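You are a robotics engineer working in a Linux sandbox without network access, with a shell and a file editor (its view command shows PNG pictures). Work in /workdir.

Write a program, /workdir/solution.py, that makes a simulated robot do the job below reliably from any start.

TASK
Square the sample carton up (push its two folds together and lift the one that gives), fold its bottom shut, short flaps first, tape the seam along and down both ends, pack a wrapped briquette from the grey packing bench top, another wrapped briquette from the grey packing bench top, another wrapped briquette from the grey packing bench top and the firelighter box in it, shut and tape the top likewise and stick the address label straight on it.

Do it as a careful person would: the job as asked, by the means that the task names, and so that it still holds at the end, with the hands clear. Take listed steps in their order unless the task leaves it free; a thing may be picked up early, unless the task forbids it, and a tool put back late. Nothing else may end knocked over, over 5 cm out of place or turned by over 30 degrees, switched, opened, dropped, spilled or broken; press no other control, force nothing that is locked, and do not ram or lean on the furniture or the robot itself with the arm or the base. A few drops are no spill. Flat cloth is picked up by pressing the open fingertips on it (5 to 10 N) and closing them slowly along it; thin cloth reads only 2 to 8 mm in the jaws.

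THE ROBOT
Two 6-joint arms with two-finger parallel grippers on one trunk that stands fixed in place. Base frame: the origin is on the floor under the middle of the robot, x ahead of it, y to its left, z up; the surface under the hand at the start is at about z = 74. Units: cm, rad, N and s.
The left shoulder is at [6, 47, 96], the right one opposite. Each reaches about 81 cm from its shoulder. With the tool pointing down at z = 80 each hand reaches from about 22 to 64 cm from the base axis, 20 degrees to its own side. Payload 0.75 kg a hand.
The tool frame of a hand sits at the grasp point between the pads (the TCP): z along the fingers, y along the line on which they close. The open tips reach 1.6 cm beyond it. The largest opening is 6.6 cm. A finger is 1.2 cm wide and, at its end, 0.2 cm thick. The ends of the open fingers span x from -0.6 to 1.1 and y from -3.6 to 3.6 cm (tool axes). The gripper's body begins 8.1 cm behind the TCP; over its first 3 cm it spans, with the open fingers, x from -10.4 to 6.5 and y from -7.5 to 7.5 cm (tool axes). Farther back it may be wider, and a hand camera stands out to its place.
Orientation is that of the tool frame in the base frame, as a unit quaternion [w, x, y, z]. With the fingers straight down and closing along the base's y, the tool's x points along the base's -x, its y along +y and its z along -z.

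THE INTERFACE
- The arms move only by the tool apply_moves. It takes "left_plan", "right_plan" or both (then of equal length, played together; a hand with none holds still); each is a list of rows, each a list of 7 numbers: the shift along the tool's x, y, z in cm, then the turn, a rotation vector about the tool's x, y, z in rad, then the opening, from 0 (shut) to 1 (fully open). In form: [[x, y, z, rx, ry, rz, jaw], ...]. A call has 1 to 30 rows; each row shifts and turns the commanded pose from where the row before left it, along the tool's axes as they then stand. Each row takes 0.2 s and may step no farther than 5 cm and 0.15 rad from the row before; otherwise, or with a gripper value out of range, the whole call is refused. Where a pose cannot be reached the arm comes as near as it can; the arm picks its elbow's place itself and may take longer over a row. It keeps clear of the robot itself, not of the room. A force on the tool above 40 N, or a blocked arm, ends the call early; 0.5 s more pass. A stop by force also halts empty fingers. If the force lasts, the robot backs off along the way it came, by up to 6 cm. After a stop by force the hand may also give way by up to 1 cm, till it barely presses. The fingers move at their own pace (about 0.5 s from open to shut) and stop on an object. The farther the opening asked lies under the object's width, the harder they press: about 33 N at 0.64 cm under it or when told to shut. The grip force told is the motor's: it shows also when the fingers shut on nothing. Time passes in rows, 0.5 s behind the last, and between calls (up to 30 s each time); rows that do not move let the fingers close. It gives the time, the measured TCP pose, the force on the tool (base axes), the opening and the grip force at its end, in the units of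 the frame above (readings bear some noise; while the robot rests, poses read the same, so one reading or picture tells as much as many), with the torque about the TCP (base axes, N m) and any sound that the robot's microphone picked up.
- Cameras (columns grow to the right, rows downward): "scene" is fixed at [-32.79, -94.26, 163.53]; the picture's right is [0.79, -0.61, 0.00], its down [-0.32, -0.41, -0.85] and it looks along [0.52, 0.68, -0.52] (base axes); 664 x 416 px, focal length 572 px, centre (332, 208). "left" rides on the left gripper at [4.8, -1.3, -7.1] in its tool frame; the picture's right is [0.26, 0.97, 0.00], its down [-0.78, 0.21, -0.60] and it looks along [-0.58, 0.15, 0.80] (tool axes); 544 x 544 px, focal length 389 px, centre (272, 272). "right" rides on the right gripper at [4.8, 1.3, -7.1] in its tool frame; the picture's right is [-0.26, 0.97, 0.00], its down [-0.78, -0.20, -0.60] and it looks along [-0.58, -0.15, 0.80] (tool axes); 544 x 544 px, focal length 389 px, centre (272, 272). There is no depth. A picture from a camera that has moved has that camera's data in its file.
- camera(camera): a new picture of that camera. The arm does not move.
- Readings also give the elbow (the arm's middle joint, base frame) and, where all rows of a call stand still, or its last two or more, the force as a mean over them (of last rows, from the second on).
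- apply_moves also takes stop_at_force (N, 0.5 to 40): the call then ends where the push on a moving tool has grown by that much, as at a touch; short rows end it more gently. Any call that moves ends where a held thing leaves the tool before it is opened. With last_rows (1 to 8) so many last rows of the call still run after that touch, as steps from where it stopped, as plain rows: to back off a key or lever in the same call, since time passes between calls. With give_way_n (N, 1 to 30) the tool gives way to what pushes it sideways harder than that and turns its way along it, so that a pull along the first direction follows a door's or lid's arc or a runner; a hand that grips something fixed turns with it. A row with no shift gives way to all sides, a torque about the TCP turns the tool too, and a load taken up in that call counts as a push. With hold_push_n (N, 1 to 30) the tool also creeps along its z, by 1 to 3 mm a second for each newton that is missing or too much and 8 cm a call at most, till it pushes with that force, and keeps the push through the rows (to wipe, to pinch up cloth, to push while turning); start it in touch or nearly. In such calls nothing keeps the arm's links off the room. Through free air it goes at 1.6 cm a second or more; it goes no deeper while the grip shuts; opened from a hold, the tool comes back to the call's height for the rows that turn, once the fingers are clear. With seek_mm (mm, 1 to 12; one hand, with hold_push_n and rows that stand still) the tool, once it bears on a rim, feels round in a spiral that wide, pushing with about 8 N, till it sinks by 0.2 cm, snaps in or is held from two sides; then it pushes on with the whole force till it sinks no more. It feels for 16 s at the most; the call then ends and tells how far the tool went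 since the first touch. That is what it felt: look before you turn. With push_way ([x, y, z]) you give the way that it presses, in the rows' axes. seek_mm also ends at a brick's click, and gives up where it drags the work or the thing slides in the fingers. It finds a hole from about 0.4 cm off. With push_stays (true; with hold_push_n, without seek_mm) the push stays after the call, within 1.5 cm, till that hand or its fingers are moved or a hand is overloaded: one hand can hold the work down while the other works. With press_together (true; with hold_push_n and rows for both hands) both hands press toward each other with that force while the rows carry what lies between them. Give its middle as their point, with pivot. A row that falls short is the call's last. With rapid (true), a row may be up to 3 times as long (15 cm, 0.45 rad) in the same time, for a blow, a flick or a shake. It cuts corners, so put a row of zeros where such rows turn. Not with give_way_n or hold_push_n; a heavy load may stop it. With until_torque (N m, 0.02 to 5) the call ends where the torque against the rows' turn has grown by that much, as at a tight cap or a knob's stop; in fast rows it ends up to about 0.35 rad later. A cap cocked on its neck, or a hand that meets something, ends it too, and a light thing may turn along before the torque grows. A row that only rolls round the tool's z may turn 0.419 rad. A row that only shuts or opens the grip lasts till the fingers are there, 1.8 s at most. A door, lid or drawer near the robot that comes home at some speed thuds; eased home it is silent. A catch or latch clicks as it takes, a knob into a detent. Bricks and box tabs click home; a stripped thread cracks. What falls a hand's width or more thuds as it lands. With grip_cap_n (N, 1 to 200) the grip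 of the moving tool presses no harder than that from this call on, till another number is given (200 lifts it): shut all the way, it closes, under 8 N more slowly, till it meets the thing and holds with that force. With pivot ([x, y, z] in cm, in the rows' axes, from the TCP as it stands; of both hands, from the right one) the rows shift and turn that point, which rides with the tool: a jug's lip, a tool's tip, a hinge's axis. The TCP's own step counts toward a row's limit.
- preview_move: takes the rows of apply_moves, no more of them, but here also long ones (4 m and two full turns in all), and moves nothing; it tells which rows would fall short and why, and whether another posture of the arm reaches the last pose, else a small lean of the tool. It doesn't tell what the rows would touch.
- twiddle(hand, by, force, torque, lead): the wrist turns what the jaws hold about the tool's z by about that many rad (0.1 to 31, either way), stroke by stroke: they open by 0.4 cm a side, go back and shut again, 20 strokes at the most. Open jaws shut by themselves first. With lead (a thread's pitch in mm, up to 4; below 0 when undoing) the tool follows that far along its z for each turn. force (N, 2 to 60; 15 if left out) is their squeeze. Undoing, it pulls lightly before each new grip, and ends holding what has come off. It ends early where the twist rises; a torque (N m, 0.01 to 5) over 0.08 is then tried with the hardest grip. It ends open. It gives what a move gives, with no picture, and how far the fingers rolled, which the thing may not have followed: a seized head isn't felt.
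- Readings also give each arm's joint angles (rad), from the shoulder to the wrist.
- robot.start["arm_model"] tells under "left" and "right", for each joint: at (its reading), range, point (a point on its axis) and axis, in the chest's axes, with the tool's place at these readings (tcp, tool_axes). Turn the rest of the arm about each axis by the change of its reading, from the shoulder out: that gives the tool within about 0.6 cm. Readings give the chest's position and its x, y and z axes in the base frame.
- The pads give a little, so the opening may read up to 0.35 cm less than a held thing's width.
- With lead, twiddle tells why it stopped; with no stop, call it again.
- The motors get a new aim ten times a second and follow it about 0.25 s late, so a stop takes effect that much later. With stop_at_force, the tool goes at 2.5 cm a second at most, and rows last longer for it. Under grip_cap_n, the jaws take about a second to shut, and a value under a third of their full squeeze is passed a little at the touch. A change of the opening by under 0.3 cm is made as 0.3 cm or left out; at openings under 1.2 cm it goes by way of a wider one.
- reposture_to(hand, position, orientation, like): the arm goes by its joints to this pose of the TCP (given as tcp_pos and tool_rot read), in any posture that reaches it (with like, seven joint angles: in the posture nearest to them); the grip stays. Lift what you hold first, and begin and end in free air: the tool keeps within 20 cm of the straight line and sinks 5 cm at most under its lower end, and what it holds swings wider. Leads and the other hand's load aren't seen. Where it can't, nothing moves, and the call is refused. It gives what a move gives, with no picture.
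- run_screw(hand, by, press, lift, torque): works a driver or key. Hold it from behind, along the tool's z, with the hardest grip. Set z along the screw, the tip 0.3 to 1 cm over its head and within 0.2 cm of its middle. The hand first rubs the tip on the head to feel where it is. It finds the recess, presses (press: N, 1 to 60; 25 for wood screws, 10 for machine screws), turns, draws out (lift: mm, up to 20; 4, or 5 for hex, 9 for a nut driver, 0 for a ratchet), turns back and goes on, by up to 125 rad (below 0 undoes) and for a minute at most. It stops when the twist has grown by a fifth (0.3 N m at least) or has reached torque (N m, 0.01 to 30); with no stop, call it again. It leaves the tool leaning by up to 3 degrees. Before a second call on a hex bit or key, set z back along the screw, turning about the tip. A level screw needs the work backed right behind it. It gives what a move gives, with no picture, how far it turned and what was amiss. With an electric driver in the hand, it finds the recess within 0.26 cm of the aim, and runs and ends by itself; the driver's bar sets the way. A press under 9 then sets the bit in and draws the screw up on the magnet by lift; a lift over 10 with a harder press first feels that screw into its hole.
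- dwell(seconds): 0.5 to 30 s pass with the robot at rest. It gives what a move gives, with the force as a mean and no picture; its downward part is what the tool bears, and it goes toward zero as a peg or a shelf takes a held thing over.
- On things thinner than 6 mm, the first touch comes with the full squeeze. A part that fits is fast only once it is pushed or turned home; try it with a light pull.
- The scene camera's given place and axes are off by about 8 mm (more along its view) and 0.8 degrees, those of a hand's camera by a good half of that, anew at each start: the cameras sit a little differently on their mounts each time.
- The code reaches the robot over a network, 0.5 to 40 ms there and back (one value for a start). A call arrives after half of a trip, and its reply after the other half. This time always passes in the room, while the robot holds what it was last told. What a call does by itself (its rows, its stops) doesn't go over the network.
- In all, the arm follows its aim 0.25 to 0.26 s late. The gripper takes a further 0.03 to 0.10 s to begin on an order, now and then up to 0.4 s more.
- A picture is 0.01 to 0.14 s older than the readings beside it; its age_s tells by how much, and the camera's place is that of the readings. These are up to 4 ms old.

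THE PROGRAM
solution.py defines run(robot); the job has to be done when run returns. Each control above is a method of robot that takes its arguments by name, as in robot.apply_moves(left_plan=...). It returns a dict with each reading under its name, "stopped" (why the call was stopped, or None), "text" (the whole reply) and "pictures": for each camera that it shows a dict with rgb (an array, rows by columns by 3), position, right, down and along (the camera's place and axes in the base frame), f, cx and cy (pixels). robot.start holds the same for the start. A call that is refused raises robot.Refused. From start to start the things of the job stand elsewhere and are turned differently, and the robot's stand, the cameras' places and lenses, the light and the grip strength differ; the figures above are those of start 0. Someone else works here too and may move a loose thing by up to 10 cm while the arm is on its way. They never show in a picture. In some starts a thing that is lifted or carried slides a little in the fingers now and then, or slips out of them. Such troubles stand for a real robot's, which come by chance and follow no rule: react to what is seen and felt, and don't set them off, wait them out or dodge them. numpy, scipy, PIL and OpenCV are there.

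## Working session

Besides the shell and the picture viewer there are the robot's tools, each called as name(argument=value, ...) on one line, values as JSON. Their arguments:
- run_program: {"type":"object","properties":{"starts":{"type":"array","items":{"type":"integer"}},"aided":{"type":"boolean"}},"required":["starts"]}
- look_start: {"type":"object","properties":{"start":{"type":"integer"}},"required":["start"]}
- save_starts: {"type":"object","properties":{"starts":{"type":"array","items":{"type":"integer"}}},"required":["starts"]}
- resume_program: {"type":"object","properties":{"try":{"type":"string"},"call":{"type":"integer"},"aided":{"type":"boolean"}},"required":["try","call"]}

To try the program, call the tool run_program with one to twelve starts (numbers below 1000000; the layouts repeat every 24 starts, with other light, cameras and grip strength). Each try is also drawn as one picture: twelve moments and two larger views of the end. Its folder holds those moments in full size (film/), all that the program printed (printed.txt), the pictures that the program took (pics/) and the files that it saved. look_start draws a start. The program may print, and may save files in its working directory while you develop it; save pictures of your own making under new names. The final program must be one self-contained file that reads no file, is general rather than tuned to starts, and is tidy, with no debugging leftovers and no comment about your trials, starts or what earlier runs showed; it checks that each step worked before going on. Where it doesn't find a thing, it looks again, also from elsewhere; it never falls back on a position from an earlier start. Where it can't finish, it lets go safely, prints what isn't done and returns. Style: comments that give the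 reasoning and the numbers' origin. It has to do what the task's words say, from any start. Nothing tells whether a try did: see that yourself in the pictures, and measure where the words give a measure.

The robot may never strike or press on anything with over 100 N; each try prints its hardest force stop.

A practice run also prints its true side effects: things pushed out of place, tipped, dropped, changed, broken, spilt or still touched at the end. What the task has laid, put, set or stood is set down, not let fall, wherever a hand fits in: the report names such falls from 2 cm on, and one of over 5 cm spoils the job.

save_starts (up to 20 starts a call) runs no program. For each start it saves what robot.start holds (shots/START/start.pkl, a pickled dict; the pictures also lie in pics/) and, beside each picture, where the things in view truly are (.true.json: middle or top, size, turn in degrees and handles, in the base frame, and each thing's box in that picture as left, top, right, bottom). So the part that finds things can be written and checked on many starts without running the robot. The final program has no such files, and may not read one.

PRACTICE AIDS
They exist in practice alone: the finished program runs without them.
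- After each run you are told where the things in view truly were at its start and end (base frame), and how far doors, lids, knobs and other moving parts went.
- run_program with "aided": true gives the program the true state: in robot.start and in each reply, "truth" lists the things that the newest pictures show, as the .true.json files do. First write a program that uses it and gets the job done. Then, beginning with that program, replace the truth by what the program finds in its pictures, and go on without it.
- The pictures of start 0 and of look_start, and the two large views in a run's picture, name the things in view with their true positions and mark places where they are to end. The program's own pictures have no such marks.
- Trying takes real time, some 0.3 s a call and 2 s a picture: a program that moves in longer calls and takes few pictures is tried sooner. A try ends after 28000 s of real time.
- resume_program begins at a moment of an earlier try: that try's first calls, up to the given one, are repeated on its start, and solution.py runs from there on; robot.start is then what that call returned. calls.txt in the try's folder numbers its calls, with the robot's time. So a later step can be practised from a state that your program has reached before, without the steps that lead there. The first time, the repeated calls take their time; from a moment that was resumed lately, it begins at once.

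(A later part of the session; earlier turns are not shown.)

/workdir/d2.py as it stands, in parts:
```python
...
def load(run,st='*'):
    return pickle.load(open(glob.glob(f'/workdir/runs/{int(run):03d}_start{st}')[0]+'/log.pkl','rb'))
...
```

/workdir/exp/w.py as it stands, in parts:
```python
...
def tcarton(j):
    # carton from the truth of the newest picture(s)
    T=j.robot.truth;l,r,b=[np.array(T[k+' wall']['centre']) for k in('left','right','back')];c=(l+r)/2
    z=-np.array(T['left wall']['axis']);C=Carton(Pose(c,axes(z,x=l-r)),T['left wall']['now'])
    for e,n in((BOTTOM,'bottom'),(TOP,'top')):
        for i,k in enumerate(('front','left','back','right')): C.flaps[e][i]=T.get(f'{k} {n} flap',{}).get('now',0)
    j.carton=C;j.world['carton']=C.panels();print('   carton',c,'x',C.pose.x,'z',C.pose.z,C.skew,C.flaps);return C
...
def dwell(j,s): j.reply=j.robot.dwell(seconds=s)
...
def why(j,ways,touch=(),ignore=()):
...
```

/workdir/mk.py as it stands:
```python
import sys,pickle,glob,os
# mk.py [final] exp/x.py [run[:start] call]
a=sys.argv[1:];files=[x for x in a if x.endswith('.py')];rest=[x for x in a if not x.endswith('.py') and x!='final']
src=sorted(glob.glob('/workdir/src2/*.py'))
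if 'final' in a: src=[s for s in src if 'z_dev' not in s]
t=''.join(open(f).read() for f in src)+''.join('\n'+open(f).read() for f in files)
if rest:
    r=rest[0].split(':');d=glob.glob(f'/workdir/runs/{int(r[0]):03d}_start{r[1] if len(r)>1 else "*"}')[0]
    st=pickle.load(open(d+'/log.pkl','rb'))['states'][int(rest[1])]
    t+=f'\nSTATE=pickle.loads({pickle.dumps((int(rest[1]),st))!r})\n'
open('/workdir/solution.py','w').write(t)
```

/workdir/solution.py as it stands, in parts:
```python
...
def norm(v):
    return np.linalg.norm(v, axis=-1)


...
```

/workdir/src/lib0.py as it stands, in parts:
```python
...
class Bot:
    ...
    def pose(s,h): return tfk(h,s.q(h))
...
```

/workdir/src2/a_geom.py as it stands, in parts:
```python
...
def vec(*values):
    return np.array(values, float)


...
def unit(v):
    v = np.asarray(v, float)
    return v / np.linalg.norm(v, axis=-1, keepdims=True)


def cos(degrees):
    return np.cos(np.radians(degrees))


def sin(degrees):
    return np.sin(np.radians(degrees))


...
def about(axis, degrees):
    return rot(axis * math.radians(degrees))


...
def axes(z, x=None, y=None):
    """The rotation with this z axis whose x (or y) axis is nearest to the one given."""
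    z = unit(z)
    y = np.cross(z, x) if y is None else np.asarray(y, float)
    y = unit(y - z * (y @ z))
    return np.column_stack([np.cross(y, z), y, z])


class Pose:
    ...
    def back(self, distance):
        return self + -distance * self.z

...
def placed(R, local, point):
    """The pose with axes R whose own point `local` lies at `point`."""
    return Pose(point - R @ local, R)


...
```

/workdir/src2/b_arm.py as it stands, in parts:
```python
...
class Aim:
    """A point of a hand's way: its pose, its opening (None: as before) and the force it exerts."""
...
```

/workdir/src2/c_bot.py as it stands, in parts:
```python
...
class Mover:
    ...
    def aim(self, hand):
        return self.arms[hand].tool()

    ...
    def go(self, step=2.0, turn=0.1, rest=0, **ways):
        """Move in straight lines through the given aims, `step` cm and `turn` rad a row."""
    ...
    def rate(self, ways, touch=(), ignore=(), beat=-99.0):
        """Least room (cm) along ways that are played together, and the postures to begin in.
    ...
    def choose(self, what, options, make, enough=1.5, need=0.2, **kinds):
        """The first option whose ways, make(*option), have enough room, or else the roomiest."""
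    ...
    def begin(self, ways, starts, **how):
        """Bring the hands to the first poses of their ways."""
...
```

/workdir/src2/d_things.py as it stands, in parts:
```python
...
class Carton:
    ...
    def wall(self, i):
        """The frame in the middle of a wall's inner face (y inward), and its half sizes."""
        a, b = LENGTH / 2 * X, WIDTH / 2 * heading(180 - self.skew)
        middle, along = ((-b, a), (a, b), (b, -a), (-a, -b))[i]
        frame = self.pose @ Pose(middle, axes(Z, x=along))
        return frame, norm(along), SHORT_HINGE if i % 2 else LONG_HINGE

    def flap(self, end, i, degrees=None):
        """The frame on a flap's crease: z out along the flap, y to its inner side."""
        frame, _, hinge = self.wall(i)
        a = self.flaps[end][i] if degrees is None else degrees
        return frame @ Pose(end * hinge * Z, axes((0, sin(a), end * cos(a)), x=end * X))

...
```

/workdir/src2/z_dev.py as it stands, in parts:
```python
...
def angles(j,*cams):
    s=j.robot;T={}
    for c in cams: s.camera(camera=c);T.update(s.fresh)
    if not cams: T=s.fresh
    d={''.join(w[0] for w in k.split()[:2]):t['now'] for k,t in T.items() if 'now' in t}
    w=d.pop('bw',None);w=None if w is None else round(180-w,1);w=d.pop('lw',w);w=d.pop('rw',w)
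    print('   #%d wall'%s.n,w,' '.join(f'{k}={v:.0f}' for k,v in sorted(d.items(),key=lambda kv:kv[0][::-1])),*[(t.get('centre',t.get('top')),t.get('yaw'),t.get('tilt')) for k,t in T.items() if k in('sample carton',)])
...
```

```bash
cd /workdir && cat >> exp/w.py <<'EOF'
def see(j): angles(j,'left','right','scene');return tcarton(j)
def poke2(p,z,roll): return placed(axes(z,x=-Z+1e-3*X)@about(Z,roll),vec(.25,0,1.15),p)
EOF
cat > exp/f2.py <<'EOF'
def main(j):
    C=see(j)
    j.go(left=j.aim('left').back(4)+Z*3,right=j.aim('right').back(4)+Z*3);C=see(j)
    angs=[-25,0,20,45,70,90]
    def mk(tl,out,rl,rr):
        W={}
        for h,i,s,roll in(('left',2,1,rl),('right',0,-1,rr)):
            n=C.wall(i)[0].y;z=unit(-Z*cos(tl)-s*C.pose.x*sin(tl)+n*np.tan(np.radians(out)))
            W[h]=[Aim(poke2(C.flap(-1,i,a)@vec(0,-.8,5.8)+s*C.pose.x*1,z,roll),0) for a in angs]
        return W
    o,W,st=j.choose('fold',[(tl,out,rl,rr) for tl in(40,) for out in(15,) for rl in(0,90,-90,180) for rr in(0,90,-90,180)],mk,touch=('carton',),need=-1);print(o);why(j,W,touch=('carton',))
    j.begin(W,st)
    for seq in ([0,10],[20],[30],[45],[70],[90],[100],[70,45,20]):
        angs=seq;j.go(step=.7,**mk(*o));angles(j,'left','right','scene')
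    see(j)
EOF
python3 mk.py exp/w.py exp/f2.py 26 88
```

```text
(no output)
```

resume_program(try="runs/026_start18", call=88, aided=true)

```text
start 18: the program crashed; ended at 84 s after 7 calls; force stops 0; side effects: none; picture: runs/027_start18/film.png
truly, at the start (base frame, cm): wrapped briquette middle [27.0, -18.9, 75.9], turned 2.0 degrees; sample carton inside top [30.0, 21.5, 81.8], turned -90.0 degrees; wrapped briquette middle [27.0, -26.3, 75.9], turned 4.0 degrees; wrapped briquette middle [27.0, -11.5, 75.9], turned 0.0 degrees; firelighter box middle [46.0, -27.4, 75.5], turned 174.0 degrees; address label middle [44.5, -14.5, 81.5], turned -90.0 degrees; sample carton left wall middle [34.5, 25.0, 74.8], turned to 2.0 degrees (shut 90.0, open 0.0); sample carton left top flap middle [43.0, 25.0, 74.8], turned to 0.0 degrees (shut 90.0, open 0.0); sample carton front top flap middle [43.4, 21.5, 74.2], turned to 0.0 degrees (shut 90.0, open 0.0); sample carton back wall middle [34.5, 6.5, 75.1], turned to 178.0 degrees (shut 90.0, open 0.0); sample carton back top flap middle [43.4, 6.5, 75.1], turned to 0.0 degrees (shut 90.0, open 0.0); sample carton left bottom flap middle [26.0, 25.0, 74.8], turned to 0.0 degrees (shut 90.0, open 0.0); sample carton front bottom flap middle [25.6, 21.5, 74.2], turned to 0.0 degrees (shut 90.0, open 0.0); sample carton right wall middle [34.5, 3.0, 74.4], turned to 2.0 degrees (shut 90.0, open 0.0); sample carton back bottom flap middle [25.6, 6.5, 75.1], turned to 0.0 degrees (shut 90.0, open 0.0); label feeder middle [47.1, -14.5, 77.7], turned -90.0 degrees
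truly, at the end (base frame, cm): sample carton middle [28.7, 14.9, 86.6], turned -88.0 degrees; wrapped briquette middle [27.0, -18.9, 75.9], turned 2.0 degrees; sample carton inside top [36.4, 15.2, 91.1], turned -88.0 degrees; wrapped briquette middle [27.0, -26.3, 75.9], turned 4.0 degrees; wrapped briquette middle [27.0, -11.5, 75.9], turned 0.0 degrees; firelighter box middle [46.0, -27.4, 75.5], turned 174.0 degrees; address label middle [44.5, -14.5, 81.5], turned -90.0 degrees; sample carton right bottom flap middle [36.7, 6.9, 93.3], turned to 58.2 degrees (shut 90.0, open 0.0); sample carton left bottom flap middle [36.0, 22.6, 93.0], turned to 64.2 degrees (shut 90.0, open 0.0); sample carton right wall middle [36.7, 3.6, 86.6], turned to 87.3 degrees (shut 90.0, open 0.0); sample carton back bottom flap middle [44.2, 14.7, 95.5], turned to -1.5 degrees (shut 90.0, open 0.0); sample carton front bottom flap middle [28.6, 14.9, 95.5], turned to -1.5 degrees (shut 90.0, open 0.0); sample carton left wall middle [36.1, 26.0, 86.6], turned to 87.3 degrees (shut 90.0, open 0.0); sample carton back wall middle [44.1, 14.7, 86.6], turned to 92.7 degrees (shut 90.0, open 0.0); sample carton right top flap middle [36.7, 3.6, 78.2], turned to -0.0 degrees (shut 90.0, open 0.0); sample carton left top flap middle [36.1, 26.0, 78.2], turned to 0.0 degrees (shut 90.0, open 0.0)
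truly, parts that move: sample carton left wall turns from 90 (shut) to 0 (open) degrees: 2 at the start, 2 to 88.7 on the way, 87.3 at the end; sample carton left top flap turns from 90 (shut) to 0 (open) degrees: 0 at the start, 0 to 0 on the way, 0 at the end; sample carton front top flap turns from 90 (shut) to 0 (open) degrees: 0 at the start, 0 to 0.5 on the way, 0.5 at the end; sample carton back wall turns from 90 (shut) to 0 (open) degrees: 178 at the start, 91.3 to 178 on the way, 92.7 at the end; sample carton back top flap turns from 90 (shut) to 0 (open) degrees: 0 at the start, 0 to 0 on the way, 0 at the end; sample carton left bottom flap turns from 90 (shut) to 0 (open) degrees: 0 at the start, 0 to 126.3 on the way, 64.2 at the end; sample carton front bottom flap turns from 90 (shut) to 0 (open) degrees: 0 at the start, -2.4 to 1.2 on the way, -1.5 at the end; sample carton right wall turns from 90 (shut) to 0 (open) degrees: 2 at the start, 2 to 88.7 on the way, 87.3 at the end
   #91 wall 87.4 bb=-2 fb=-2 lb=64 rb=64 lt=0 rt=-0 ([28.7, 14.9, 86.6], -88.0, 90)
   carton [36.4 14.8 86.6] x [-0.03  1.    0.  ] z [-0. -0. -1.] 87.4 {-1: array([-1.5, 64.2, -1.5, 64.3]), 1: array([ 0.,  0.,  0., -0.])}
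#92 l [ 36.   26.  101.1] d [-0.   0.  -0.1] r0.4 F [ 1. -1. -3.] g 0.0  
#92 r [ 36.2   4.  101.1] d [ 0.   0.  -0.5] r0.6 F [ 0.  0. -2.] g 0.0  
   #95 wall 87.3 bb=-2 fb=-2 lb=64 rb=58 lt=0 rt=-0 ([28.7, 14.9, 86.6], -88.0, 90)
   carton [36.4 14.8 86.6] x [-0.03  1.    0.  ] z [-0. -0. -1.] 87.3 {-1: array([-1.5, 64.2, -1.5, 58.2]), 1: array([ 0.,  0.,  0., -0.])}
Traceback (most recent call last):
  File "solution.py", line 628, in run
    main(j)
    ~~~~^^^
  File "solution.py", line 708, in main
    o,W,st=j.choose('fold',[(tl,out,rl,rr) for tl in(40,) for out in(15,) for rl in(0,90,-90,180) for rr in(0,90,-90,180)],mk,touch=('carton',),need=-1);print(o);why(j,W,touch=('carton',))
           ~~~~~~~~^^^^^^^^^^^^^^^^^^^^^^^^^^^^^^^^^^^^^^^^^^^^^^^^^^^^^^^^^^^^^^^^^^^^^^^^^^^^^^^^^^^^^^^^^^^^^^^^^^^^^^^^^^^^^^^^^^^^^^^^^^^^^^^^^^^^^
  File "solution.py", line 445, in choose
    raise Trouble(f"there is no room to {what}")
<run_path>.Trouble: there is no room to fold
```

```bash
cd /workdir && cat > dry.py <<'EOF'
# dry.py RUN CALL : run solution.py against an ideal robot that shows the truth as of that call
import sys,runpy,pickle,glob,os,numpy as np
r=sys.argv[1].split(':');L=pickle.load(open(glob.glob(f'/workdir/runs/{int(r[0]):03d}_start{r[1] if len(r)>1 else "*"}')[0]+'/log.pkl','rb'));N=int(sys.argv[2])
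G={'__name__':'sol'};exec(compile(open('/workdir/solution.py').read(),'solution.py','exec'),G);os.chdir('/workdir/tmp')
spy=[]
old=G['Spy'].__init__
def init(s,r): old(s,r);s.verbose=False;spy.append(s)
G['Spy'].__init__=init
oa=G['angles']
def ang(j,*c):
    for k in c: j.robot.camera(camera=k)
G['angles']=ang
class R:
    class Refused(Exception): pass
    start=[x[2] for x in L['log'] if x[0]<=N][-1]
    def camera(s,camera):
        p=[p for p in L['pics'] if p['n']<=N and p['cam']==camera][-1];return dict(pictures={camera:p},truth=p['truth'])
    def any(s,**kw):
        j=spy[0].job;o=dict(s.start);o['stopped']=None
        for h,a in j.arms.items():
            o[h+'_joint angles']=np.insert(a.q,2,0);o[h+'_finger_gap']=a.gap
            for row in kw.get(h+'_plan',[]): assert np.linalg.norm(row[:3])<=5 and np.linalg.norm(row[3:6])<=.15,row
        return o
    apply_moves=dwell=reposture_to=any
G['run'](R());print('dry ok',spy[0].n)
EOF
cat > go <<'EOF'
#!/bin/bash
# go exp.py RUN CALL
python3 mk.py exp/w.py "$@" && ./py dry.py "${@: -2}" 2>&1 | tail -${T:-25}
EOF
chmod +x go; sed -i 's/need=-1)/need=-9)/' exp/f2.py; ./go exp/f2.py 26 88
```

```text
   carton [36.4 14.8 86.6] x [-0.03  1.    0.  ] z [-0. -0. -1.] 87.4 {-1: array([-1.5, 64.3, -1.5, 64.3]), 1: array([ 0.,  0.,  0., -0.])}
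   carton [36.4 14.8 86.6] x [-0.03  1.    0.  ] z [-0. -0. -1.] 87.4 {-1: array([-1.5, 64.3, -1.5, 64.3]), 1: array([ 0.,  0.,  0., -0.])}
(40, 15, 90, 90)
left n=9 joint4 row0 8.4; carton row5 s12 -1.2;
right n=9 joint1 row8 10.2; carton row5 s12 -1.2;
apart [8, 0, 0] 1.5
   carton [36.4 14.8 86.6] x [-0.03  1.    0.  ] z [-0. -0. -1.] 87.4 {-1: array([-1.5, 64.3, -1.5, 64.3]), 1: array([ 0.,  0.,  0., -0.])}
dry ok 133
```

resume_program(try="runs/026_start18", call=88, aided=true)

```text
start 18: the program crashed; ended at 103 s after 31 calls; force stops 1, the hardest at 46 N; side effects: order carton back bottom is still touched; order carton front bottom is still touched; picture: runs/028_start18/film.png
truly, at the start (base frame, cm): wrapped briquette middle [27.0, -18.9, 75.9], turned 2.0 degrees; sample carton inside top [30.0, 21.5, 81.8], turned -90.0 degrees; wrapped briquette middle [27.0, -26.3, 75.9], turned 4.0 degrees; wrapped briquette middle [27.0, -11.5, 75.9], turned 0.0 degrees; firelighter box middle [46.0, -27.4, 75.5], turned 174.0 degrees; address label middle [44.5, -14.5, 81.5], turned -90.0 degrees; sample carton left wall middle [34.5, 25.0, 74.8], turned to 2.0 degrees (shut 90.0, open 0.0); sample carton left top flap middle [43.0, 25.0, 74.8], turned to 0.0 degrees (shut 90.0, open 0.0); sample carton front top flap middle [43.4, 21.5, 74.2], turned to 0.0 degrees (shut 90.0, open 0.0); sample carton back wall middle [34.5, 6.5, 75.1], turned to 178.0 degrees (shut 90.0, open 0.0); sample carton back top flap middle [43.4, 6.5, 75.1], turned to 0.0 degrees (shut 90.0, open 0.0); sample carton left bottom flap middle [26.0, 25.0, 74.8], turned to 0.0 degrees (shut 90.0, open 0.0); sample carton front bottom flap middle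 [25.6, 21.5, 74.2], turned to 0.0 degrees (shut 90.0, open 0.0); sample carton right wall middle [34.5, 3.0, 74.4], turned to 2.0 degrees (shut 90.0, open 0.0); sample carton back bottom flap middle [25.6, 6.5, 75.1], turned to 0.0 degrees (shut 90.0, open 0.0); label feeder middle [47.1, -14.5, 77.7], turned -90.0 degrees
truly, at the end (base frame, cm): sample carton middle [26.7, 17.2, 86.6], turned -90.0 degrees; wrapped briquette middle [27.0, -18.9, 75.9], turned 2.0 degrees; wrapped briquette middle [27.0, -26.3, 75.9], turned 4.0 degrees; wrapped briquette middle [27.0, -11.5, 75.9], turned 0.0 degrees; firelighter box middle [46.0, -27.4, 75.5], turned 174.0 degrees; address label middle [44.5, -14.5, 81.5], turned -90.0 degrees; sample carton front bottom flap middle [27.0, 17.2, 95.5], turned to 4.3 degrees (shut 90.0, open 0.0); sample carton back bottom flap middle [41.8, 17.0, 95.5], turned to 4.4 degrees (shut 90.0, open 0.0); sample carton left bottom flap middle [34.4, 24.9, 93.0], turned to 64.3 degrees (shut 90.0, open 0.0); sample carton back wall middle [42.1, 17.0, 86.7], turned to 90.4 degrees (shut 90.0, open 0.0); sample carton right bottom flap middle [34.3, 9.2, 93.3], turned to 58.2 degrees (shut 90.0, open 0.0); sample carton left wall middle [34.5, 28.3, 86.6], turned to 89.6 degrees (shut 90.0, open 0.0); sample carton right wall middle [34.3, 5.9, 86.6], turned to 89.6 degrees (shut 90.0, open 0.0); sample carton front top flap middle [26.9, 17.2, 77.8], turned to 3.1 degrees (shut 90.0, open 0.0); sample carton back top flap middle [42.2, 17.0, 77.8], turned to -1.4 degrees (shut 90.0, open 0.0); sample carton right top flap middle [34.3, 5.9, 78.2], turned to -0.0 degrees (shut 90.0, open 0.0)
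truly, parts that move: sample carton left wall turns from 90 (shut) to 0 (open) degrees: 2 at the start, 2 to 89.6 on the way, 89.6 at the end; sample carton left top flap turns from 90 (shut) to 0 (open) degrees: 0 at the start, 0 to 0 on the way, 0 at the end; sample carton front top flap turns from 90 (shut) to 0 (open) degrees: 0 at the start, 0 to 5.5 on the way, 3.1 at the end; sample carton back wall turns from 90 (shut) to 0 (open) degrees: 178 at the start, 90.4 to 178 on the way, 90.4 at the end; sample carton back top flap turns from 90 (shut) to 0 (open) degrees: 0 at the start, -2.6 to 1.2 on the way, -1.4 at the end; sample carton left bottom flap turns from 90 (shut) to 0 (open) degrees: 0 at the start, 0 to 64.4 on the way, 64.3 at the end; sample carton front bottom flap turns from 90 (shut) to 0 (open) degrees: 0 at the start, -1.5 to 5.6 on the way, 4.3 at the end; sample carton right wall turns from 90 (shut) to 0 (open) degrees: 2 at the start, 2 to 89.6 on the way, 89.6 at the end
96 r [25.7 13.1 97.5] d [ 0.1 -0.2  0.5] r0.3 F [ 0. -1.  1.] g 0.0  
#97 l [ 57.8  17.  122.4] d [-0.  -0.   0.1] r0.5 F [-5.  1. -1.] g 0.0  
#98 l [47.1 16.5 97.5] d [0.3 0.  0.4] r0.5 F [-4.  2. -0.] g 0.0  
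#99 l [43.7 16.5 98.4] d [ 0.5  0.6 -0.2] r1.0 F [ 7. -2. -1.] g 0.0  
#99 r [29.1 13.1 98.4] d [-1.4  0.3  0.4] r1.2 F [-4. -6. -1.] g 0.0  
   #102 wall 89.3 bb=4 fb=5 lb=64 rb=58 bt=1 ft=1 ([28.2, 15.3, 86.7], -90.0, 90)
#103 l [42.7 16.4 98.3] d [ 1.1  0.9 -0.1] r1.6 F [12. -1.  1.] g 0.0  
#103 r [30.1 13.2 98.3] d [-2.6  0.8  0.4] r2.4 F [-8. -7. -0.] g 0.0  
   #106 wall 89.6 bb=5 fb=5 lb=64 rb=58 bt=1 ft=1 rt=-0 ([27.8, 15.9, 86.6], -91.0, 90)
#107 l [41.7 16.4 98. ] d [1.7 1.3 0.2] r2.9 F [15. -1.  2.] g 0.0  
#107 r [31.1 13.2 98. ] d [-4.   1.4  0.7] r3.6 F [-11.  -8.   1.] g 0.0  
   #110 wall 89.6 bb=5 fb=6 lb=64 rb=58 bt=1 ft=2 rt=-0 ([27.4, 16.5, 86.6], -93.0, 90)
#111 l [40.4 16.4 97.2] d [2.7 2.1 1. ] r5.0 F [22.  1.  9.] g 0.0  
#111 r [32.4 13.2 97.2] d [-5.7  2.   1.5] r4.7 F [-17. -14.   8.] g 0.0  
   #114 wall 89.6 bb=5 fb=6 lb=64 rb=58 bt=-0 ft=3 rt=-0 ([27.1, 17.2, 86.6], -92.0, 90)
#115 l [38.7 16.3 95.3] d [4.  2.4 3. ] r8.1 F [25.  3. 23.] g 0.0  
#115 r [34.1 13.3 95.3] d [-7.7  3.1  3. ] r6.2 F [-22. -15.  15.] g 0.0  
   #118 wall 89.6 bb=5 fb=6 lb=64 rb=58 bt=-3 ft=6 rt=-0 ([26.7, 17.3, 86.6], -92.0, 90)
#119 l [38.1 16.3 93.4] d [4.7 2.5 4.8] r8.8 F [-1.  1. -0.] g 0.0 stopped in row 3 (left hand): the force on the tool passed its limit at 46 N (the readings 
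#119 r [34.7 13.3 93.4] d [-8.6  3.3  4.7] r6.9 F [-2. -1.  0.] g 0.0 stopped in row 3 (left hand): the force on the tool passed its limit at 46 N (the readings 
Traceback (most recent call last):
  File "solution.py", line 628, in run
    main(j)
    ~~~~^^^
  File "solution.py", line 711, in main
    angs=seq;j.go(step=.7,**mk(*o));angles(j,'left','right','scene')
             ~~~~^^^^^^^^^^^^^^^^^^
  File "solution.py", line 387, in go
    self.play(paths, rest)
    ~~~~~~~~~^^^^^^^^^^^^^
  File "solution.py", line 365, in play
    raise Trouble(self.reply["stopped"])
<run_path>.Trouble: stopped in row 3 (left hand): the force on the tool passed its limit at 46 N (the readings are from after the stop); the commanded pose is now the measured one
```

```bash
cd /workdir && cat > exp/f3.py <<'EOF'
def main(j):
    C=see(j)
    j.go(left=j.aim('left').back(4)+Z*3,right=j.aim('right').back(4)+Z*3);C=see(j)
    def pose(i,sg,inw,up):
        f=C.wall(i)[0];n=f.y;R=axes(-Z,y=sg*n)@about(Y,-11)
        return placed(R,vec(.25,0,1.6),f.p+Z*(4.7+up)+n*inw-unit(R[:,0]*vec(1,1,0))*1.6)
    def mk(sl,sr,seq): return {h:[Aim(pose(i,sg,a,b),g) for a,b,g in seq] for h,i,sg in(('left',1,sl),('right',3,sr))}
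    o,W,st=j.choose('fold',[(a,b) for a in(1,-1) for b in(1,-1)],lambda a,b:mk(a,b,[(1.5,6,6.6),(1.5,-3.8,6.6),(.15,-3.8,0)]),touch=('carton',),need=-9);print(o);why(j,W,touch=('carton',))
    j.begin(W,st)
    for seq in ([(1.5,-3.8,6.6)],30,[(1.5,4.5,6.6)],[(1.5,-3.8,6.6),(.8,-3.8,3)],[(1.5,-3.8,6.6),(1.5,4.5,6.6)],[(1.5,-3.8,6.6),(.8,-3.8,3),(.15,-3.8,0)],[(1.5,-3.8,6.6),(1.5,4.5,6.6)],20):
        if isinstance(seq,int): dwell(j,seq)
        else: j.go(step=.7,rest=2,**mk(*o,seq))
        angles(j,'left','right')
    see(j)
EOF
./go exp/f3.py 26 88; sed -i 's/about(Y,-11)/about(Y,11)/' exp/f3.py;  ./go exp/f3.py 26 88
```

```text
   carton [36.4 14.8 86.6] x [-0.03  1.    0.  ] z [-0. -0. -1.] 87.4 {-1: array([-1.5, 64.3, -1.5, 64.3]), 1: array([ 0.,  0.,  0., -0.])}
   carton [36.4 14.8 86.6] x [-0.03  1.    0.  ] z [-0. -0. -1.] 87.4 {-1: array([-1.5, 64.3, -1.5, 64.3]), 1: array([ 0.,  0.,  0., -0.])}
(1, 1)
left n=6 joint5 row5 7.9; carton row5 s17 0.7;
right n=6 joint2 row0 -6.1; carton row4 s17 0.7;
apart [4, 17, 17] 2.4
Traceback (most recent call last):
  File "/workdir/dry.py", line 25, in <module>
    G['run'](R());print('dry ok',spy[0].n)
    ~~~~~~~~^^^^^
  File "solution.py", line 628, in run
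    main(j)
    ~~~~^^^
  File "solution.py", line 709, in main
    else: j.go(step=.7,rest=2,**mk(*o,seq))
          ~~~~^^^^^^^^^^^^^^^^^^^^^^^^^^^^^
  File "solution.py", line 385, in go
    raise Trouble(f"the {hand} arm cannot reach along its way")
sol.Trouble: the right arm cannot reach along its way
   carton [36.4 14.8 86.6] x [-0.03  1.    0.  ] z [-0. -0. -1.] 87.4 {-1: array([-1.5, 64.3, -1.5, 64.3]), 1: array([ 0.,  0.,  0., -0.])}
   carton [36.4 14.8 86.6] x [-0.03  1.    0.  ] z [-0. -0. -1.] 87.4 {-1: array([-1.5, 64.3, -1.5, 64.3]), 1: array([ 0.,  0.,  0., -0.])}
(1, 1)
left n=6 joint5 row0 13.1; carton row4 s23 -0.8;
right n=6 joint2 row0 -6.1; carton row4 s21 0.3;
apart [4, 17, 17] 7.3
Traceback (most recent call last):
  File "/workdir/dry.py", line 25, in <module>
    G['run'](R());print('dry ok',spy[0].n)
    ~~~~~~~~^^^^^
  File "solution.py", line 628, in run
    main(j)
    ~~~~^^^
  File "solution.py", line 709, in main
    else: j.go(step=.7,rest=2,**mk(*o,seq))
          ~~~~^^^^^^^^^^^^^^^^^^^^^^^^^^^^^
  File "solution.py", line 385, in go
    raise Trouble(f"the {hand} arm cannot reach along its way")
sol.Trouble: the right arm cannot reach along its way
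```

```bash
cd /workdir && sed -i "s/about(Y,11)/about(Y,-11)/; s/(('left',1,sl),('right',3,sr))/(('left',1,sl),)/; s/angles(j,'left','right')$/angles(j,'left')/" exp/f3.py;  ./go exp/f3.py 26 88 | tail -3
```

```text
left n=6 joint5 row5 7.9; carton row5 s17 0.7;
   carton [36.4 14.8 86.6] x [-0.03  1.    0.  ] z [-0. -0. -1.] 87.4 {-1: array([-1.5, 64.3, -1.5, 64.3]), 1: array([ 0.,  0.,  0., -0.])}
dry ok 116
```

resume_program(try="runs/026_start18", call=88, aided=true)

```text
start 18: the program ran to its end; ended at 165 s after 28 calls; force stops 0; side effects: none; picture: runs/029_start18/film.png
truly, at the start (base frame, cm): wrapped briquette middle [27.0, -18.9, 75.9], turned 2.0 degrees; sample carton inside top [30.0, 21.5, 81.8], turned -90.0 degrees; wrapped briquette middle [27.0, -26.3, 75.9], turned 4.0 degrees; wrapped briquette middle [27.0, -11.5, 75.9], turned 0.0 degrees; firelighter box middle [46.0, -27.4, 75.5], turned 174.0 degrees; address label middle [44.5, -14.5, 81.5], turned -90.0 degrees; sample carton left wall middle [34.5, 25.0, 74.8], turned to 2.0 degrees (shut 90.0, open 0.0); sample carton left top flap middle [43.0, 25.0, 74.8], turned to 0.0 degrees (shut 90.0, open 0.0); sample carton front top flap middle [43.4, 21.5, 74.2], turned to 0.0 degrees (shut 90.0, open 0.0); sample carton back wall middle [34.5, 6.5, 75.1], turned to 178.0 degrees (shut 90.0, open 0.0); sample carton back top flap middle [43.4, 6.5, 75.1], turned to 0.0 degrees (shut 90.0, open 0.0); sample carton left bottom flap middle [26.0, 25.0, 74.8], turned to 0.0 degrees (shut 90.0, open 0.0); sample carton front bottom flap middle [25.6, 21.5, 74.2], turned to 0.0 degrees (shut 90.0, open 0.0); sample carton right wall middle [34.5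, 3.0, 74.4], turned to 2.0 degrees (shut 90.0, open 0.0); sample carton back bottom flap middle [25.6, 6.5, 75.1], turned to 0.0 degrees (shut 90.0, open 0.0); label feeder middle [47.1, -14.5, 77.7], turned -90.0 degrees
truly, at the end (base frame, cm): sample carton middle [28.6, 15.8, 86.6], turned -89.0 degrees; wrapped briquette middle [27.0, -18.9, 75.9], turned 2.0 degrees; sample carton inside top [36.3, 15.9, 91.1], turned -89.0 degrees; wrapped briquette middle [27.0, -26.3, 75.9], turned 4.0 degrees; wrapped briquette middle [27.0, -11.5, 75.9], turned 0.0 degrees; firelighter box middle [46.0, -27.4, 75.5], turned 174.0 degrees; address label middle [44.5, -14.5, 81.5], turned -90.0 degrees; sample carton left bottom flap middle [36.0, 23.0, 90.7], turned to 99.7 degrees (shut 90.0, open 0.0); sample carton right bottom flap middle [36.5, 7.6, 93.4], turned to 57.7 degrees (shut 90.0, open 0.0); sample carton front bottom flap middle [28.5, 15.8, 95.5], turned to -1.4 degrees (shut 90.0, open 0.0); sample carton left wall middle [36.2, 26.8, 86.6], turned to 87.4 degrees (shut 90.0, open 0.0); sample carton back bottom flap middle [44.1, 15.4, 95.5], turned to -1.4 degrees (shut 90.0, open 0.0); sample carton right wall middle [36.5, 4.4, 86.6], turned to 87.4 degrees (shut 90.0, open 0.0); sample carton back wall middle [44.0, 15.4, 86.6], turned to 92.6 degrees (shut 90.0, open 0.0); sample carton left top flap middle [36.2, 26.8, 78.2], turned to -0.0 degrees (shut 90.0, open 0.0); sample carton front top flap middle [28.7, 15.8, 77.8], turned to 1.1 degrees (shut 90.0, open 0.0)
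truly, parts that move: sample carton left wall turns from 90 (shut) to 0 (open) degrees: 2 at the start, 2 to 87.6 on the way, 87.4 at the end; sample carton left top flap turns from 90 (shut) to 0 (open) degrees: 0 at the start, 0 to 0 on the way, -0 at the end; sample carton front top flap turns from 90 (shut) to 0 (open) degrees: 0 at the start, 0 to 1.5 on the way, 1.1 at the end; sample carton back wall turns from 90 (shut) to 0 (open) degrees: 178 at the start, 92.4 to 178 on the way, 92.6 at the end; sample carton back top flap turns from 90 (shut) to 0 (open) degrees: 0 at the start, 0 to 0 on the way, 0 at the end; sample carton left bottom flap turns from 90 (shut) to 0 (open) degrees: 0 at the start, 0 to 172 on the way, 99.7 at the end; sample carton front bottom flap turns from 90 (shut) to 0 (open) degrees: 0 at the start, -1.5 to 0 on the way, -1.4 at the end; sample carton right wall turns from 90 (shut) to 0 (open) degrees: 2 at the start, 2 to 87.6 on the way, 87.4 at the end
   #91 wall 87.4 bb=-2 fb=-2 lb=64 rb=64 lt=0 rt=-0 ([28.7, 14.9, 86.6], -88.0, 90)
   carton [36.4 14.8 86.6] x [-0.03  1.    0.  ] z [-0. -0. -1.] 87.4 {-1: array([-1.5, 64.2, -1.5, 64.3]), 1: array([ 0.,  0.,  0., -0.])}
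#92 l [ 36.   26.  101.1] d [-0.   0.  -0.1] r0.4 F [-0. -1. -3.] g 0.0  
#92 r [ 36.2   4.  101.1] d [ 0.   0.  -0.5] r0.6 F [-0.  1. -2.] g 0.0  
   #95 wall 87.3 bb=-2 fb=-2 lb=64 rb=58 lt=0 rt=-0 ([28.7, 14.9, 86.6], -88.0, 90)
   carton [36.4 14.8 86.6] x [-0.03  1.    0.  ] z [-0. -0. -1.] 87.3 {-1: array([-1.5, 64.2, -1.5, 58.2]), 1: array([ 0.,  0.,  0., -0.])}
(1, 1)
left n=6 joint5 row5 7.8; carton row5 s17 0.7;
#96 l [34.5 23.9 99.5] d [0.1 0.1 0.1] r0.2 F [-4.  3. -2.] g 6.6  
#97 l [34.5 24.3 98.9] d [0.1 0.1 0. ] r0.4 F [-3.  2. -1.] g 6.6  
#98 l [34.5 24.3 89.1] d [ 0.1 -0.1  0.3] r0.6 F [ 1. -0.  4.] g 6.6  
   #99 wall 87.6 bb=-2 fb=-2 lb=127 rb=58 ft=1 lt=0 ([28.7, 14.9, 86.6], -89.0, 90)
   #101 wall 87.4 bb=-1 fb=-1 lb=130 rb=58 ft=2 lt=0 ([28.7, 14.9, 86.6], -88.0, 90)
#102 l [34.5 24.3 97.4] d [-0.1  0.1 -0.3] r0.4 F [ 1. -0. -2.] g 6.6  
   #103 wall 87.4 bb=-1 fb=-1 lb=78 rb=58 ft=1 lt=0 ([28.7, 16.2, 86.6], -89.0, 90)
#104 l [34.5 25.  89.1] d [ 0.1 -0.1  0.2] r0.7 F [ 3. -3.  2.] g 2.96  
   #105 wall 87.4 bb=-1 fb=-1 lb=149 rb=58 ft=1 lt=-0 ([28.8, 14.7, 86.7], -88.0, 90)
#106 l [34.5 24.3 97.4] d [ 0.1 -0.1 -0.3] r0.4 F [ 0.  0. -3.] g 6.56  
   #107 wall 87.4 bb=-1 fb=-1 lb=84 rb=58 ft=1 lt=-0 ([28.7, 15.5, 86.6], -89.0, 90)
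#108 l [34.6 25.7 89.1] d [ 0.2 -0.2  0. ] r0.7 F [ 5. -3.  3.] g 0.72  
   #109 wall 87.1 bb=-1 fb=-1 lb=172 rb=58 ft=1 lt=-0 ([28.7, 14.6, 86.6], -88.0, 90)
#110 l [34.5 24.3 97.4] d [ 0.  -0.  -0.1] r0.3 F [ 0. -0. -2.] g 6.56  
   #111 wall 87.4 bb=-1 fb=-1 lb=100 rb=58 ft=1 lt=-0 ([28.6, 15.8, 86.6], -89.0, 90)
   #113 wall 87.4 bb=-1 fb=-1 lb=100 rb=58 ft=1 lt=-0 ([28.6, 15.8, 86.6], -89.0, 90)
   #116 wall 87.4 bb=-1 fb=-1 lb=100 rb=58 ft=1 lt=-0 ([28.6, 15.8, 86.6], -89.0, 90)
   carton [36.35 15.6  86.6 ] x [-0.01  1.    0.  ] z [-0. -0. -1.] 87.4 {-1: array([-1.4, 99.7, -1.4, 57.7]), 1: array([ 1.1, -0. ,  0. , -0. ])}
```

```bash
cd /workdir && cat >> exp/w.py <<'EOF'
def pinchpose(C,i,sg,inw,up,end=-1):
    f=C.wall(i)[0];n=f.y;R=axes(-Z,y=sg*n)@about(Y,-11)
    return placed(R,vec(.25,0,1.6),f.p+Z*(4.7+up)+n*inw-unit(R[:,0]*vec(1,1,0))*1.6)
def longways(C,angs,tl,out,rl,rr,F=0,end=-1,ids=(2,0)):
    W={}
    for h,i,s,roll in(('left',ids[0],1,rl),('right',ids[1],-1,rr)):
        n=C.wall(i)[0].y;z=unit(-Z*cos(tl)-s*C.pose.x*sin(tl)+n*np.tan(np.radians(out)))
        W[h]=[Aim(poke2(C.flap(end,i,a)@vec(0,-.8,5.8)+s*C.pose.x*(a>60),z,roll),0,C.flap(end,i,a).y*F*np.clip(a/20,0,1)) for a in angs]
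    return W
EOF
cat > exp/f4.py <<'EOF'
def main(j):
    C=see(j)
    j.go(right=j.aim('right')-Y*20)
    mk=lambda seq:{'left':[Aim(pinchpose(C,3,-1,a,b),g) for a,b,g in seq]}
    j.go(**mk([(1.5,6,6.6)]))
    for n in(1,1,3):
        j.go(step=.7,**mk([(1.3,-3.8,6.6)]))
        for k in range(n): dwell(j,30)
        angles(j,'left');j.go(step=.7,rest=3,**mk([(1.3,4.5,6.6)]));C=see(j)
    j.go(left=j.aim('left')+Y*15+Z*6)
    W=longways(C,[-25,0,20,45,70,90],40,15,90,90);room,st=j.rate(W,touch=('carton',));j.begin(W,st)
    for seq,F in(([0,10],6),([20],6),([30],6)):
        j.go(step=.7,**longways(C,seq,40,15,90,90,F));angles(j,'left','right','scene')
    if j.robot.truth['back bottom flap']['now']<25: return
    for seq,F in(([45],6),([70],6),([88],6),([70,45,20],0)):
        j.go(step=.7,**longways(C,seq,40,15,90,90,F))
        if seq==[88]: dwell(j,30)
        angles(j,'left','right','scene')
    see(j)
EOF
./go exp/f4.py 29 116 | tail -3
```

```text
   carton [36.35 15.6  86.6 ] x [-0.01  1.    0.  ] z [-0. -0. -1.] 87.4 {-1: array([-1.4, 99.7, -1.4, 57.7]), 1: array([ 1.1, -0. ,  0. ,  0. ])}
   carton [36.35 15.6  86.6 ] x [-0.01  1.    0.  ] z [-0. -0. -1.] 87.4 {-1: array([-1.4, 99.7, -1.4, 57.7]), 1: array([ 1.1, -0. ,  0. ,  0. ])}
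dry ok 160
```

resume_program(try="runs/029_start18", call=116, aided=true)

```text
start 18: the program ran to its end; ended at 363 s after 44 calls; force stops 0; side effects: order carton back bottom is still touched; order carton front bottom is still touched; picture: runs/030_start18/film.png
truly, at the start (base frame, cm): wrapped briquette middle [27.0, -18.9, 75.9], turned 2.0 degrees; sample carton inside top [30.0, 21.5, 81.8], turned -90.0 degrees; wrapped briquette middle [27.0, -26.3, 75.9], turned 4.0 degrees; wrapped briquette middle [27.0, -11.5, 75.9], turned 0.0 degrees; firelighter box middle [46.0, -27.4, 75.5], turned 174.0 degrees; address label middle [44.5, -14.5, 81.5], turned -90.0 degrees; sample carton left wall middle [34.5, 25.0, 74.8], turned to 2.0 degrees (shut 90.0, open 0.0); sample carton left top flap middle [43.0, 25.0, 74.8], turned to 0.0 degrees (shut 90.0, open 0.0); sample carton front top flap middle [43.4, 21.5, 74.2], turned to 0.0 degrees (shut 90.0, open 0.0); sample carton back wall middle [34.5, 6.5, 75.1], turned to 178.0 degrees (shut 90.0, open 0.0); sample carton back top flap middle [43.4, 6.5, 75.1], turned to 0.0 degrees (shut 90.0, open 0.0); sample carton left bottom flap middle [26.0, 25.0, 74.8], turned to 0.0 degrees (shut 90.0, open 0.0); sample carton front bottom flap middle [25.6, 21.5, 74.2], turned to 0.0 degrees (shut 90.0, open 0.0); sample carton right wall middle [34.5, 3.0, 74.4], turned to 2.0 degrees (shut 90.0, open 0.0); sample carton back bottom flap middle [25.6, 6.5, 75.1], turned to 0.0 degrees (shut 90.0, open 0.0); label feeder middle [47.1, -14.5, 77.7], turned -90.0 degrees
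truly, at the end (base frame, cm): sample carton middle [28.0, 11.8, 86.6], turned -91.0 degrees; wrapped briquette middle [27.0, -18.9, 75.9], turned 2.0 degrees; wrapped briquette middle [27.0, -26.3, 75.9], turned 4.0 degrees; wrapped briquette middle [27.0, -11.5, 75.9], turned 0.0 degrees; firelighter box middle [46.0, -27.4, 75.5], turned 174.0 degrees; address label middle [44.5, -14.5, 81.5], turned -90.0 degrees; sample carton back bottom flap middle [42.2, 11.6, 95.4], turned to 17.2 degrees (shut 90.0, open 0.0); sample carton front bottom flap middle [29.1, 11.8, 95.4], turned to 16.7 degrees (shut 90.0, open 0.0); sample carton back wall middle [43.4, 11.6, 86.6], turned to 90.0 degrees (shut 90.0, open 0.0); sample carton left bottom flap middle [35.8, 19.0, 91.2], turned to 91.5 degrees (shut 90.0, open 0.0); sample carton right bottom flap middle [35.6, 4.2, 92.0], turned to 80.2 degrees (shut 90.0, open 0.0); sample carton right wall middle [35.5, 0.5, 86.6], turned to 90.0 degrees (shut 90.0, open 0.0); sample carton back top flap middle [43.4, 11.6, 77.8], turned to -0.1 degrees (shut 90.0, open 0.0); sample carton front top flap middle [28.2, 11.8, 77.8], turned to 2.4 degrees (shut 90.0, open 0.0); sample carton right top flap middle [35.5, 0.5, 78.2], turned to -0.0 degrees (shut 90.0, open 0.0); carton leaflet middle [69.4, 14.0, 87.3], turned -90.0 degrees
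truly, parts that move: sample carton left wall turns from 90 (shut) to 0 (open) degrees: 2 at the start, 2 to 89.6 on the way, 89.6 at the end; sample carton left top flap turns from 90 (shut) to 0 (open) degrees: 0 at the start, 0 to 0 on the way, -0 at the end; sample carton front top flap turns from 90 (shut) to 0 (open) degrees: 0 at the start, 0 to 2.4 on the way, 2.4 at the end; sample carton back wall turns from 90 (shut) to 0 (open) degrees: 178 at the start, 90 to 178 on the way, 90 at the end; sample carton back top flap turns from 90 (shut) to 0 (open) degrees: 0 at the start, -0.1 to 0.9 on the way, -0.1 at the end; sample carton left bottom flap turns from 90 (shut) to 0 (open) degrees: 0 at the start, 0 to 172 on the way, 91.5 at the end; sample carton front bottom flap turns from 90 (shut) to 0 (open) degrees: 0 at the start, -1.5 to 16.7 on the way, 16.7 at the end; sample carton right wall turns from 90 (shut) to 0 (open) degrees: 2 at the start, 2 to 90 on the way, 90 at the end
0.1] r0.5 F [4. 2. 1.] g 0.0  
#121 l [35.   6.1 98.9] d [0.1 0.1 0.2] r0.5 F [-5.  5. -2.] g 6.56  
#122 l [35.   5.9 89.1] d [ 0.2 -0.1  0.5] r0.6 F [ 1. -0.  5.] g 6.56  
   #124 wall 87.5 bb=-1 fb=-1 lb=92 rb=130 bt=1 ft=1 rt=-0 ([28.6, 15.7, 86.6], -89.0, 90)
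#125 l [35.   5.9 97.4] d [ 0.1 -0.1 -0.5] r0.5 F [ 0.  1. -2.] g 6.56  
   #128 wall 87.4 bb=-1 fb=-1 lb=92 rb=78 bt=1 ft=1 rt=-0 ([28.6, 14.3, 86.6], -89.0, 90)
   carton [36.3 14.2 86.6] x [-0.02  1.    0.  ] z [-0. -0. -1.] 87.4 {-1: array([-1.3, 91.7, -1.3, 78.3]), 1: array([ 1.1, -0. ,  0.8, -0. ])}
#129 l [35.   4.5 89.1] d [ 0.2 -0.2  0.5] r0.7 F [ 2. -1.  4.] g 6.56  
   #131 wall 87.4 bb=-1 fb=-1 lb=92 rb=129 bt=1 ft=1 rt=-0 ([28.6, 14.2, 86.6], -89.0, 90)
#132 l [35.   4.5 97.4] d [ 0.1 -0.  -0.2] r0.2 F [-2.  4. -2.] g 6.56  
   #135 wall 87.4 bb=-1 fb=-1 lb=92 rb=78 ft=1 rt=-0 ([28.5, 13.0, 86.6], -88.0, 90)
   carton [36.2 12.8 86.6] x [-0.03  1.    0.  ] z [-0. -0. -1.] 87.4 {-1: array([-1.3, 91.6, -1.3, 78.3]), 1: array([ 1.1, -0. ,  0.8, -0. ])}
#136 l [35.   3.1 89.1] d [ 0.2 -0.1  0.5] r0.6 F [ 0. -1.  5.] g 6.56  
   #140 wall 87.4 bb=-1 fb=-1 lb=92 rb=132 bt=1 ft=1 rt=-0 ([28.5, 12.9, 86.6], -88.0, 90)
#141 l [35.   3.1 97.4] d [ 0.1 -0.1  0.2] r0.4 F [-5.  7. -2.] g 6.56  
   #144 wall 87.4 bb=-1 fb=-1 lb=92 rb=80 ft=1 rt=-0 ([28.5, 11.5, 86.6], -88.0, 90)
   carton [36.15 11.45 86.6 ] x [-0.03  1.    0.  ] z [-0. -0. -1.] 87.4 {-1: array([-1.2, 91.5, -1.2, 79.6]), 1: array([ 1. , -0. ,  0.7, -0. ])}
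#145 l [ 35.   18.1 103.4] d [-0.  -0.  -0.4] r0.3 F [ 4. -4.  1.] g 6.56  
#146 l [ 58.4   8.3 124.9] d [-0.  -0.1  0.3] r0.3 F [-1.  0.  2.] g 0.0  
#147 l [46.9 12.3 97.5] d [-0.1  0.1 -0. ] r0.4 F [-1.  0.  0.] g 0.0  
#148 r [25.4 10.6 97.5] d [-0.  -0.1  0.3] r0.3 F [-2. -5. -0.] g 0.0  
#149 l [43.5 12.2 98.4] d [ 0.4  0.2 -0.7] r0.5 F [ 9. -2.  0.] g 0.0  
#149 r [28.8 10.8 98.4] d [-0.4 -0.   0.2] r0.5 F [-5. -4. -1.] g 0.0  
   #152 wall 88.7 bb=9 fb=8 lb=92 rb=80 bt=1 ft=1 ([28.3, 11.7, 86.7], -90.0, 90)
#153 l [42.5 12.1 98.3] d [ 0.6  0.5 -0.4] r0.8 F [12. -2.  2.] g 0.0  
#153 r [29.8 10.8 98.3] d [-1.   0.2  0.1] r0.8 F [-8. -4.  1.] g 0.0  
   #156 wall 89.6 bb=14 fb=15 lb=92 rb=80 bt=1 ft=1 rt=-0 ([28.2, 11.8, 86.6], -91.0, 90)
#157 l [41.5 12.1 98. ] d [ 1.   0.7 -0.2] r1.5 F [15. -3.  4.] g 0.0  
#157 r [30.8 10.8 98. ] d [-2.   0.6  0.1] r1.9 F [-11.  -4.   3.] g 0.0  
   #160 wall 90.0 bb=17 fb=17 lb=92 rb=80 bt=-0 ft=2 rt=-0 ([28.0, 11.8, 86.6], -91.0, 90)
```

```bash
cd /workdir && cat > exp/f4.py <<'EOF'
def main(j):
    C=see(j)
    mk=lambda seq:{'left':[Aim(pinchpose(C,3,-1,a,b),g) for a,b,g in seq]}
    j.go(step=.7,**mk([(1.3,-3.8,6.6),(1.6,-3.8,3.8)]));dwell(j,10)
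    angles(j,'left');j.go(step=.7,rest=3,**mk([(1.6,-1,3.8),(1,4.5,3.8)]));C=see(j)
    j.go(left=j.aim('left')+Y*15+Z*6)
    W=longways(C,[-25,0,20,45,70,90],40,15,90,90);room,st=j.rate(W,touch=('carton',));j.begin(W,st)
    for seq,F in(([0,10,20],6),([30],6)):
        j.go(step=.7,**longways(C,seq,40,15,90,90,F));angles(j,'left','right','scene')
    if j.robot.truth['back bottom flap']['now']<22: return
    for seq,F in(([45],6),([70],6),([88],6),([88],10),([70,45,20],0)):
        j.go(step=.7,**longways(C,seq,40,15,90,90,F))
        if F==10: dwell(j,30)
        angles(j,'left','right','scene')
    see(j)
EOF
./go exp/f4.py 30 144 | tail -1
```

```text
dry ok 166
```

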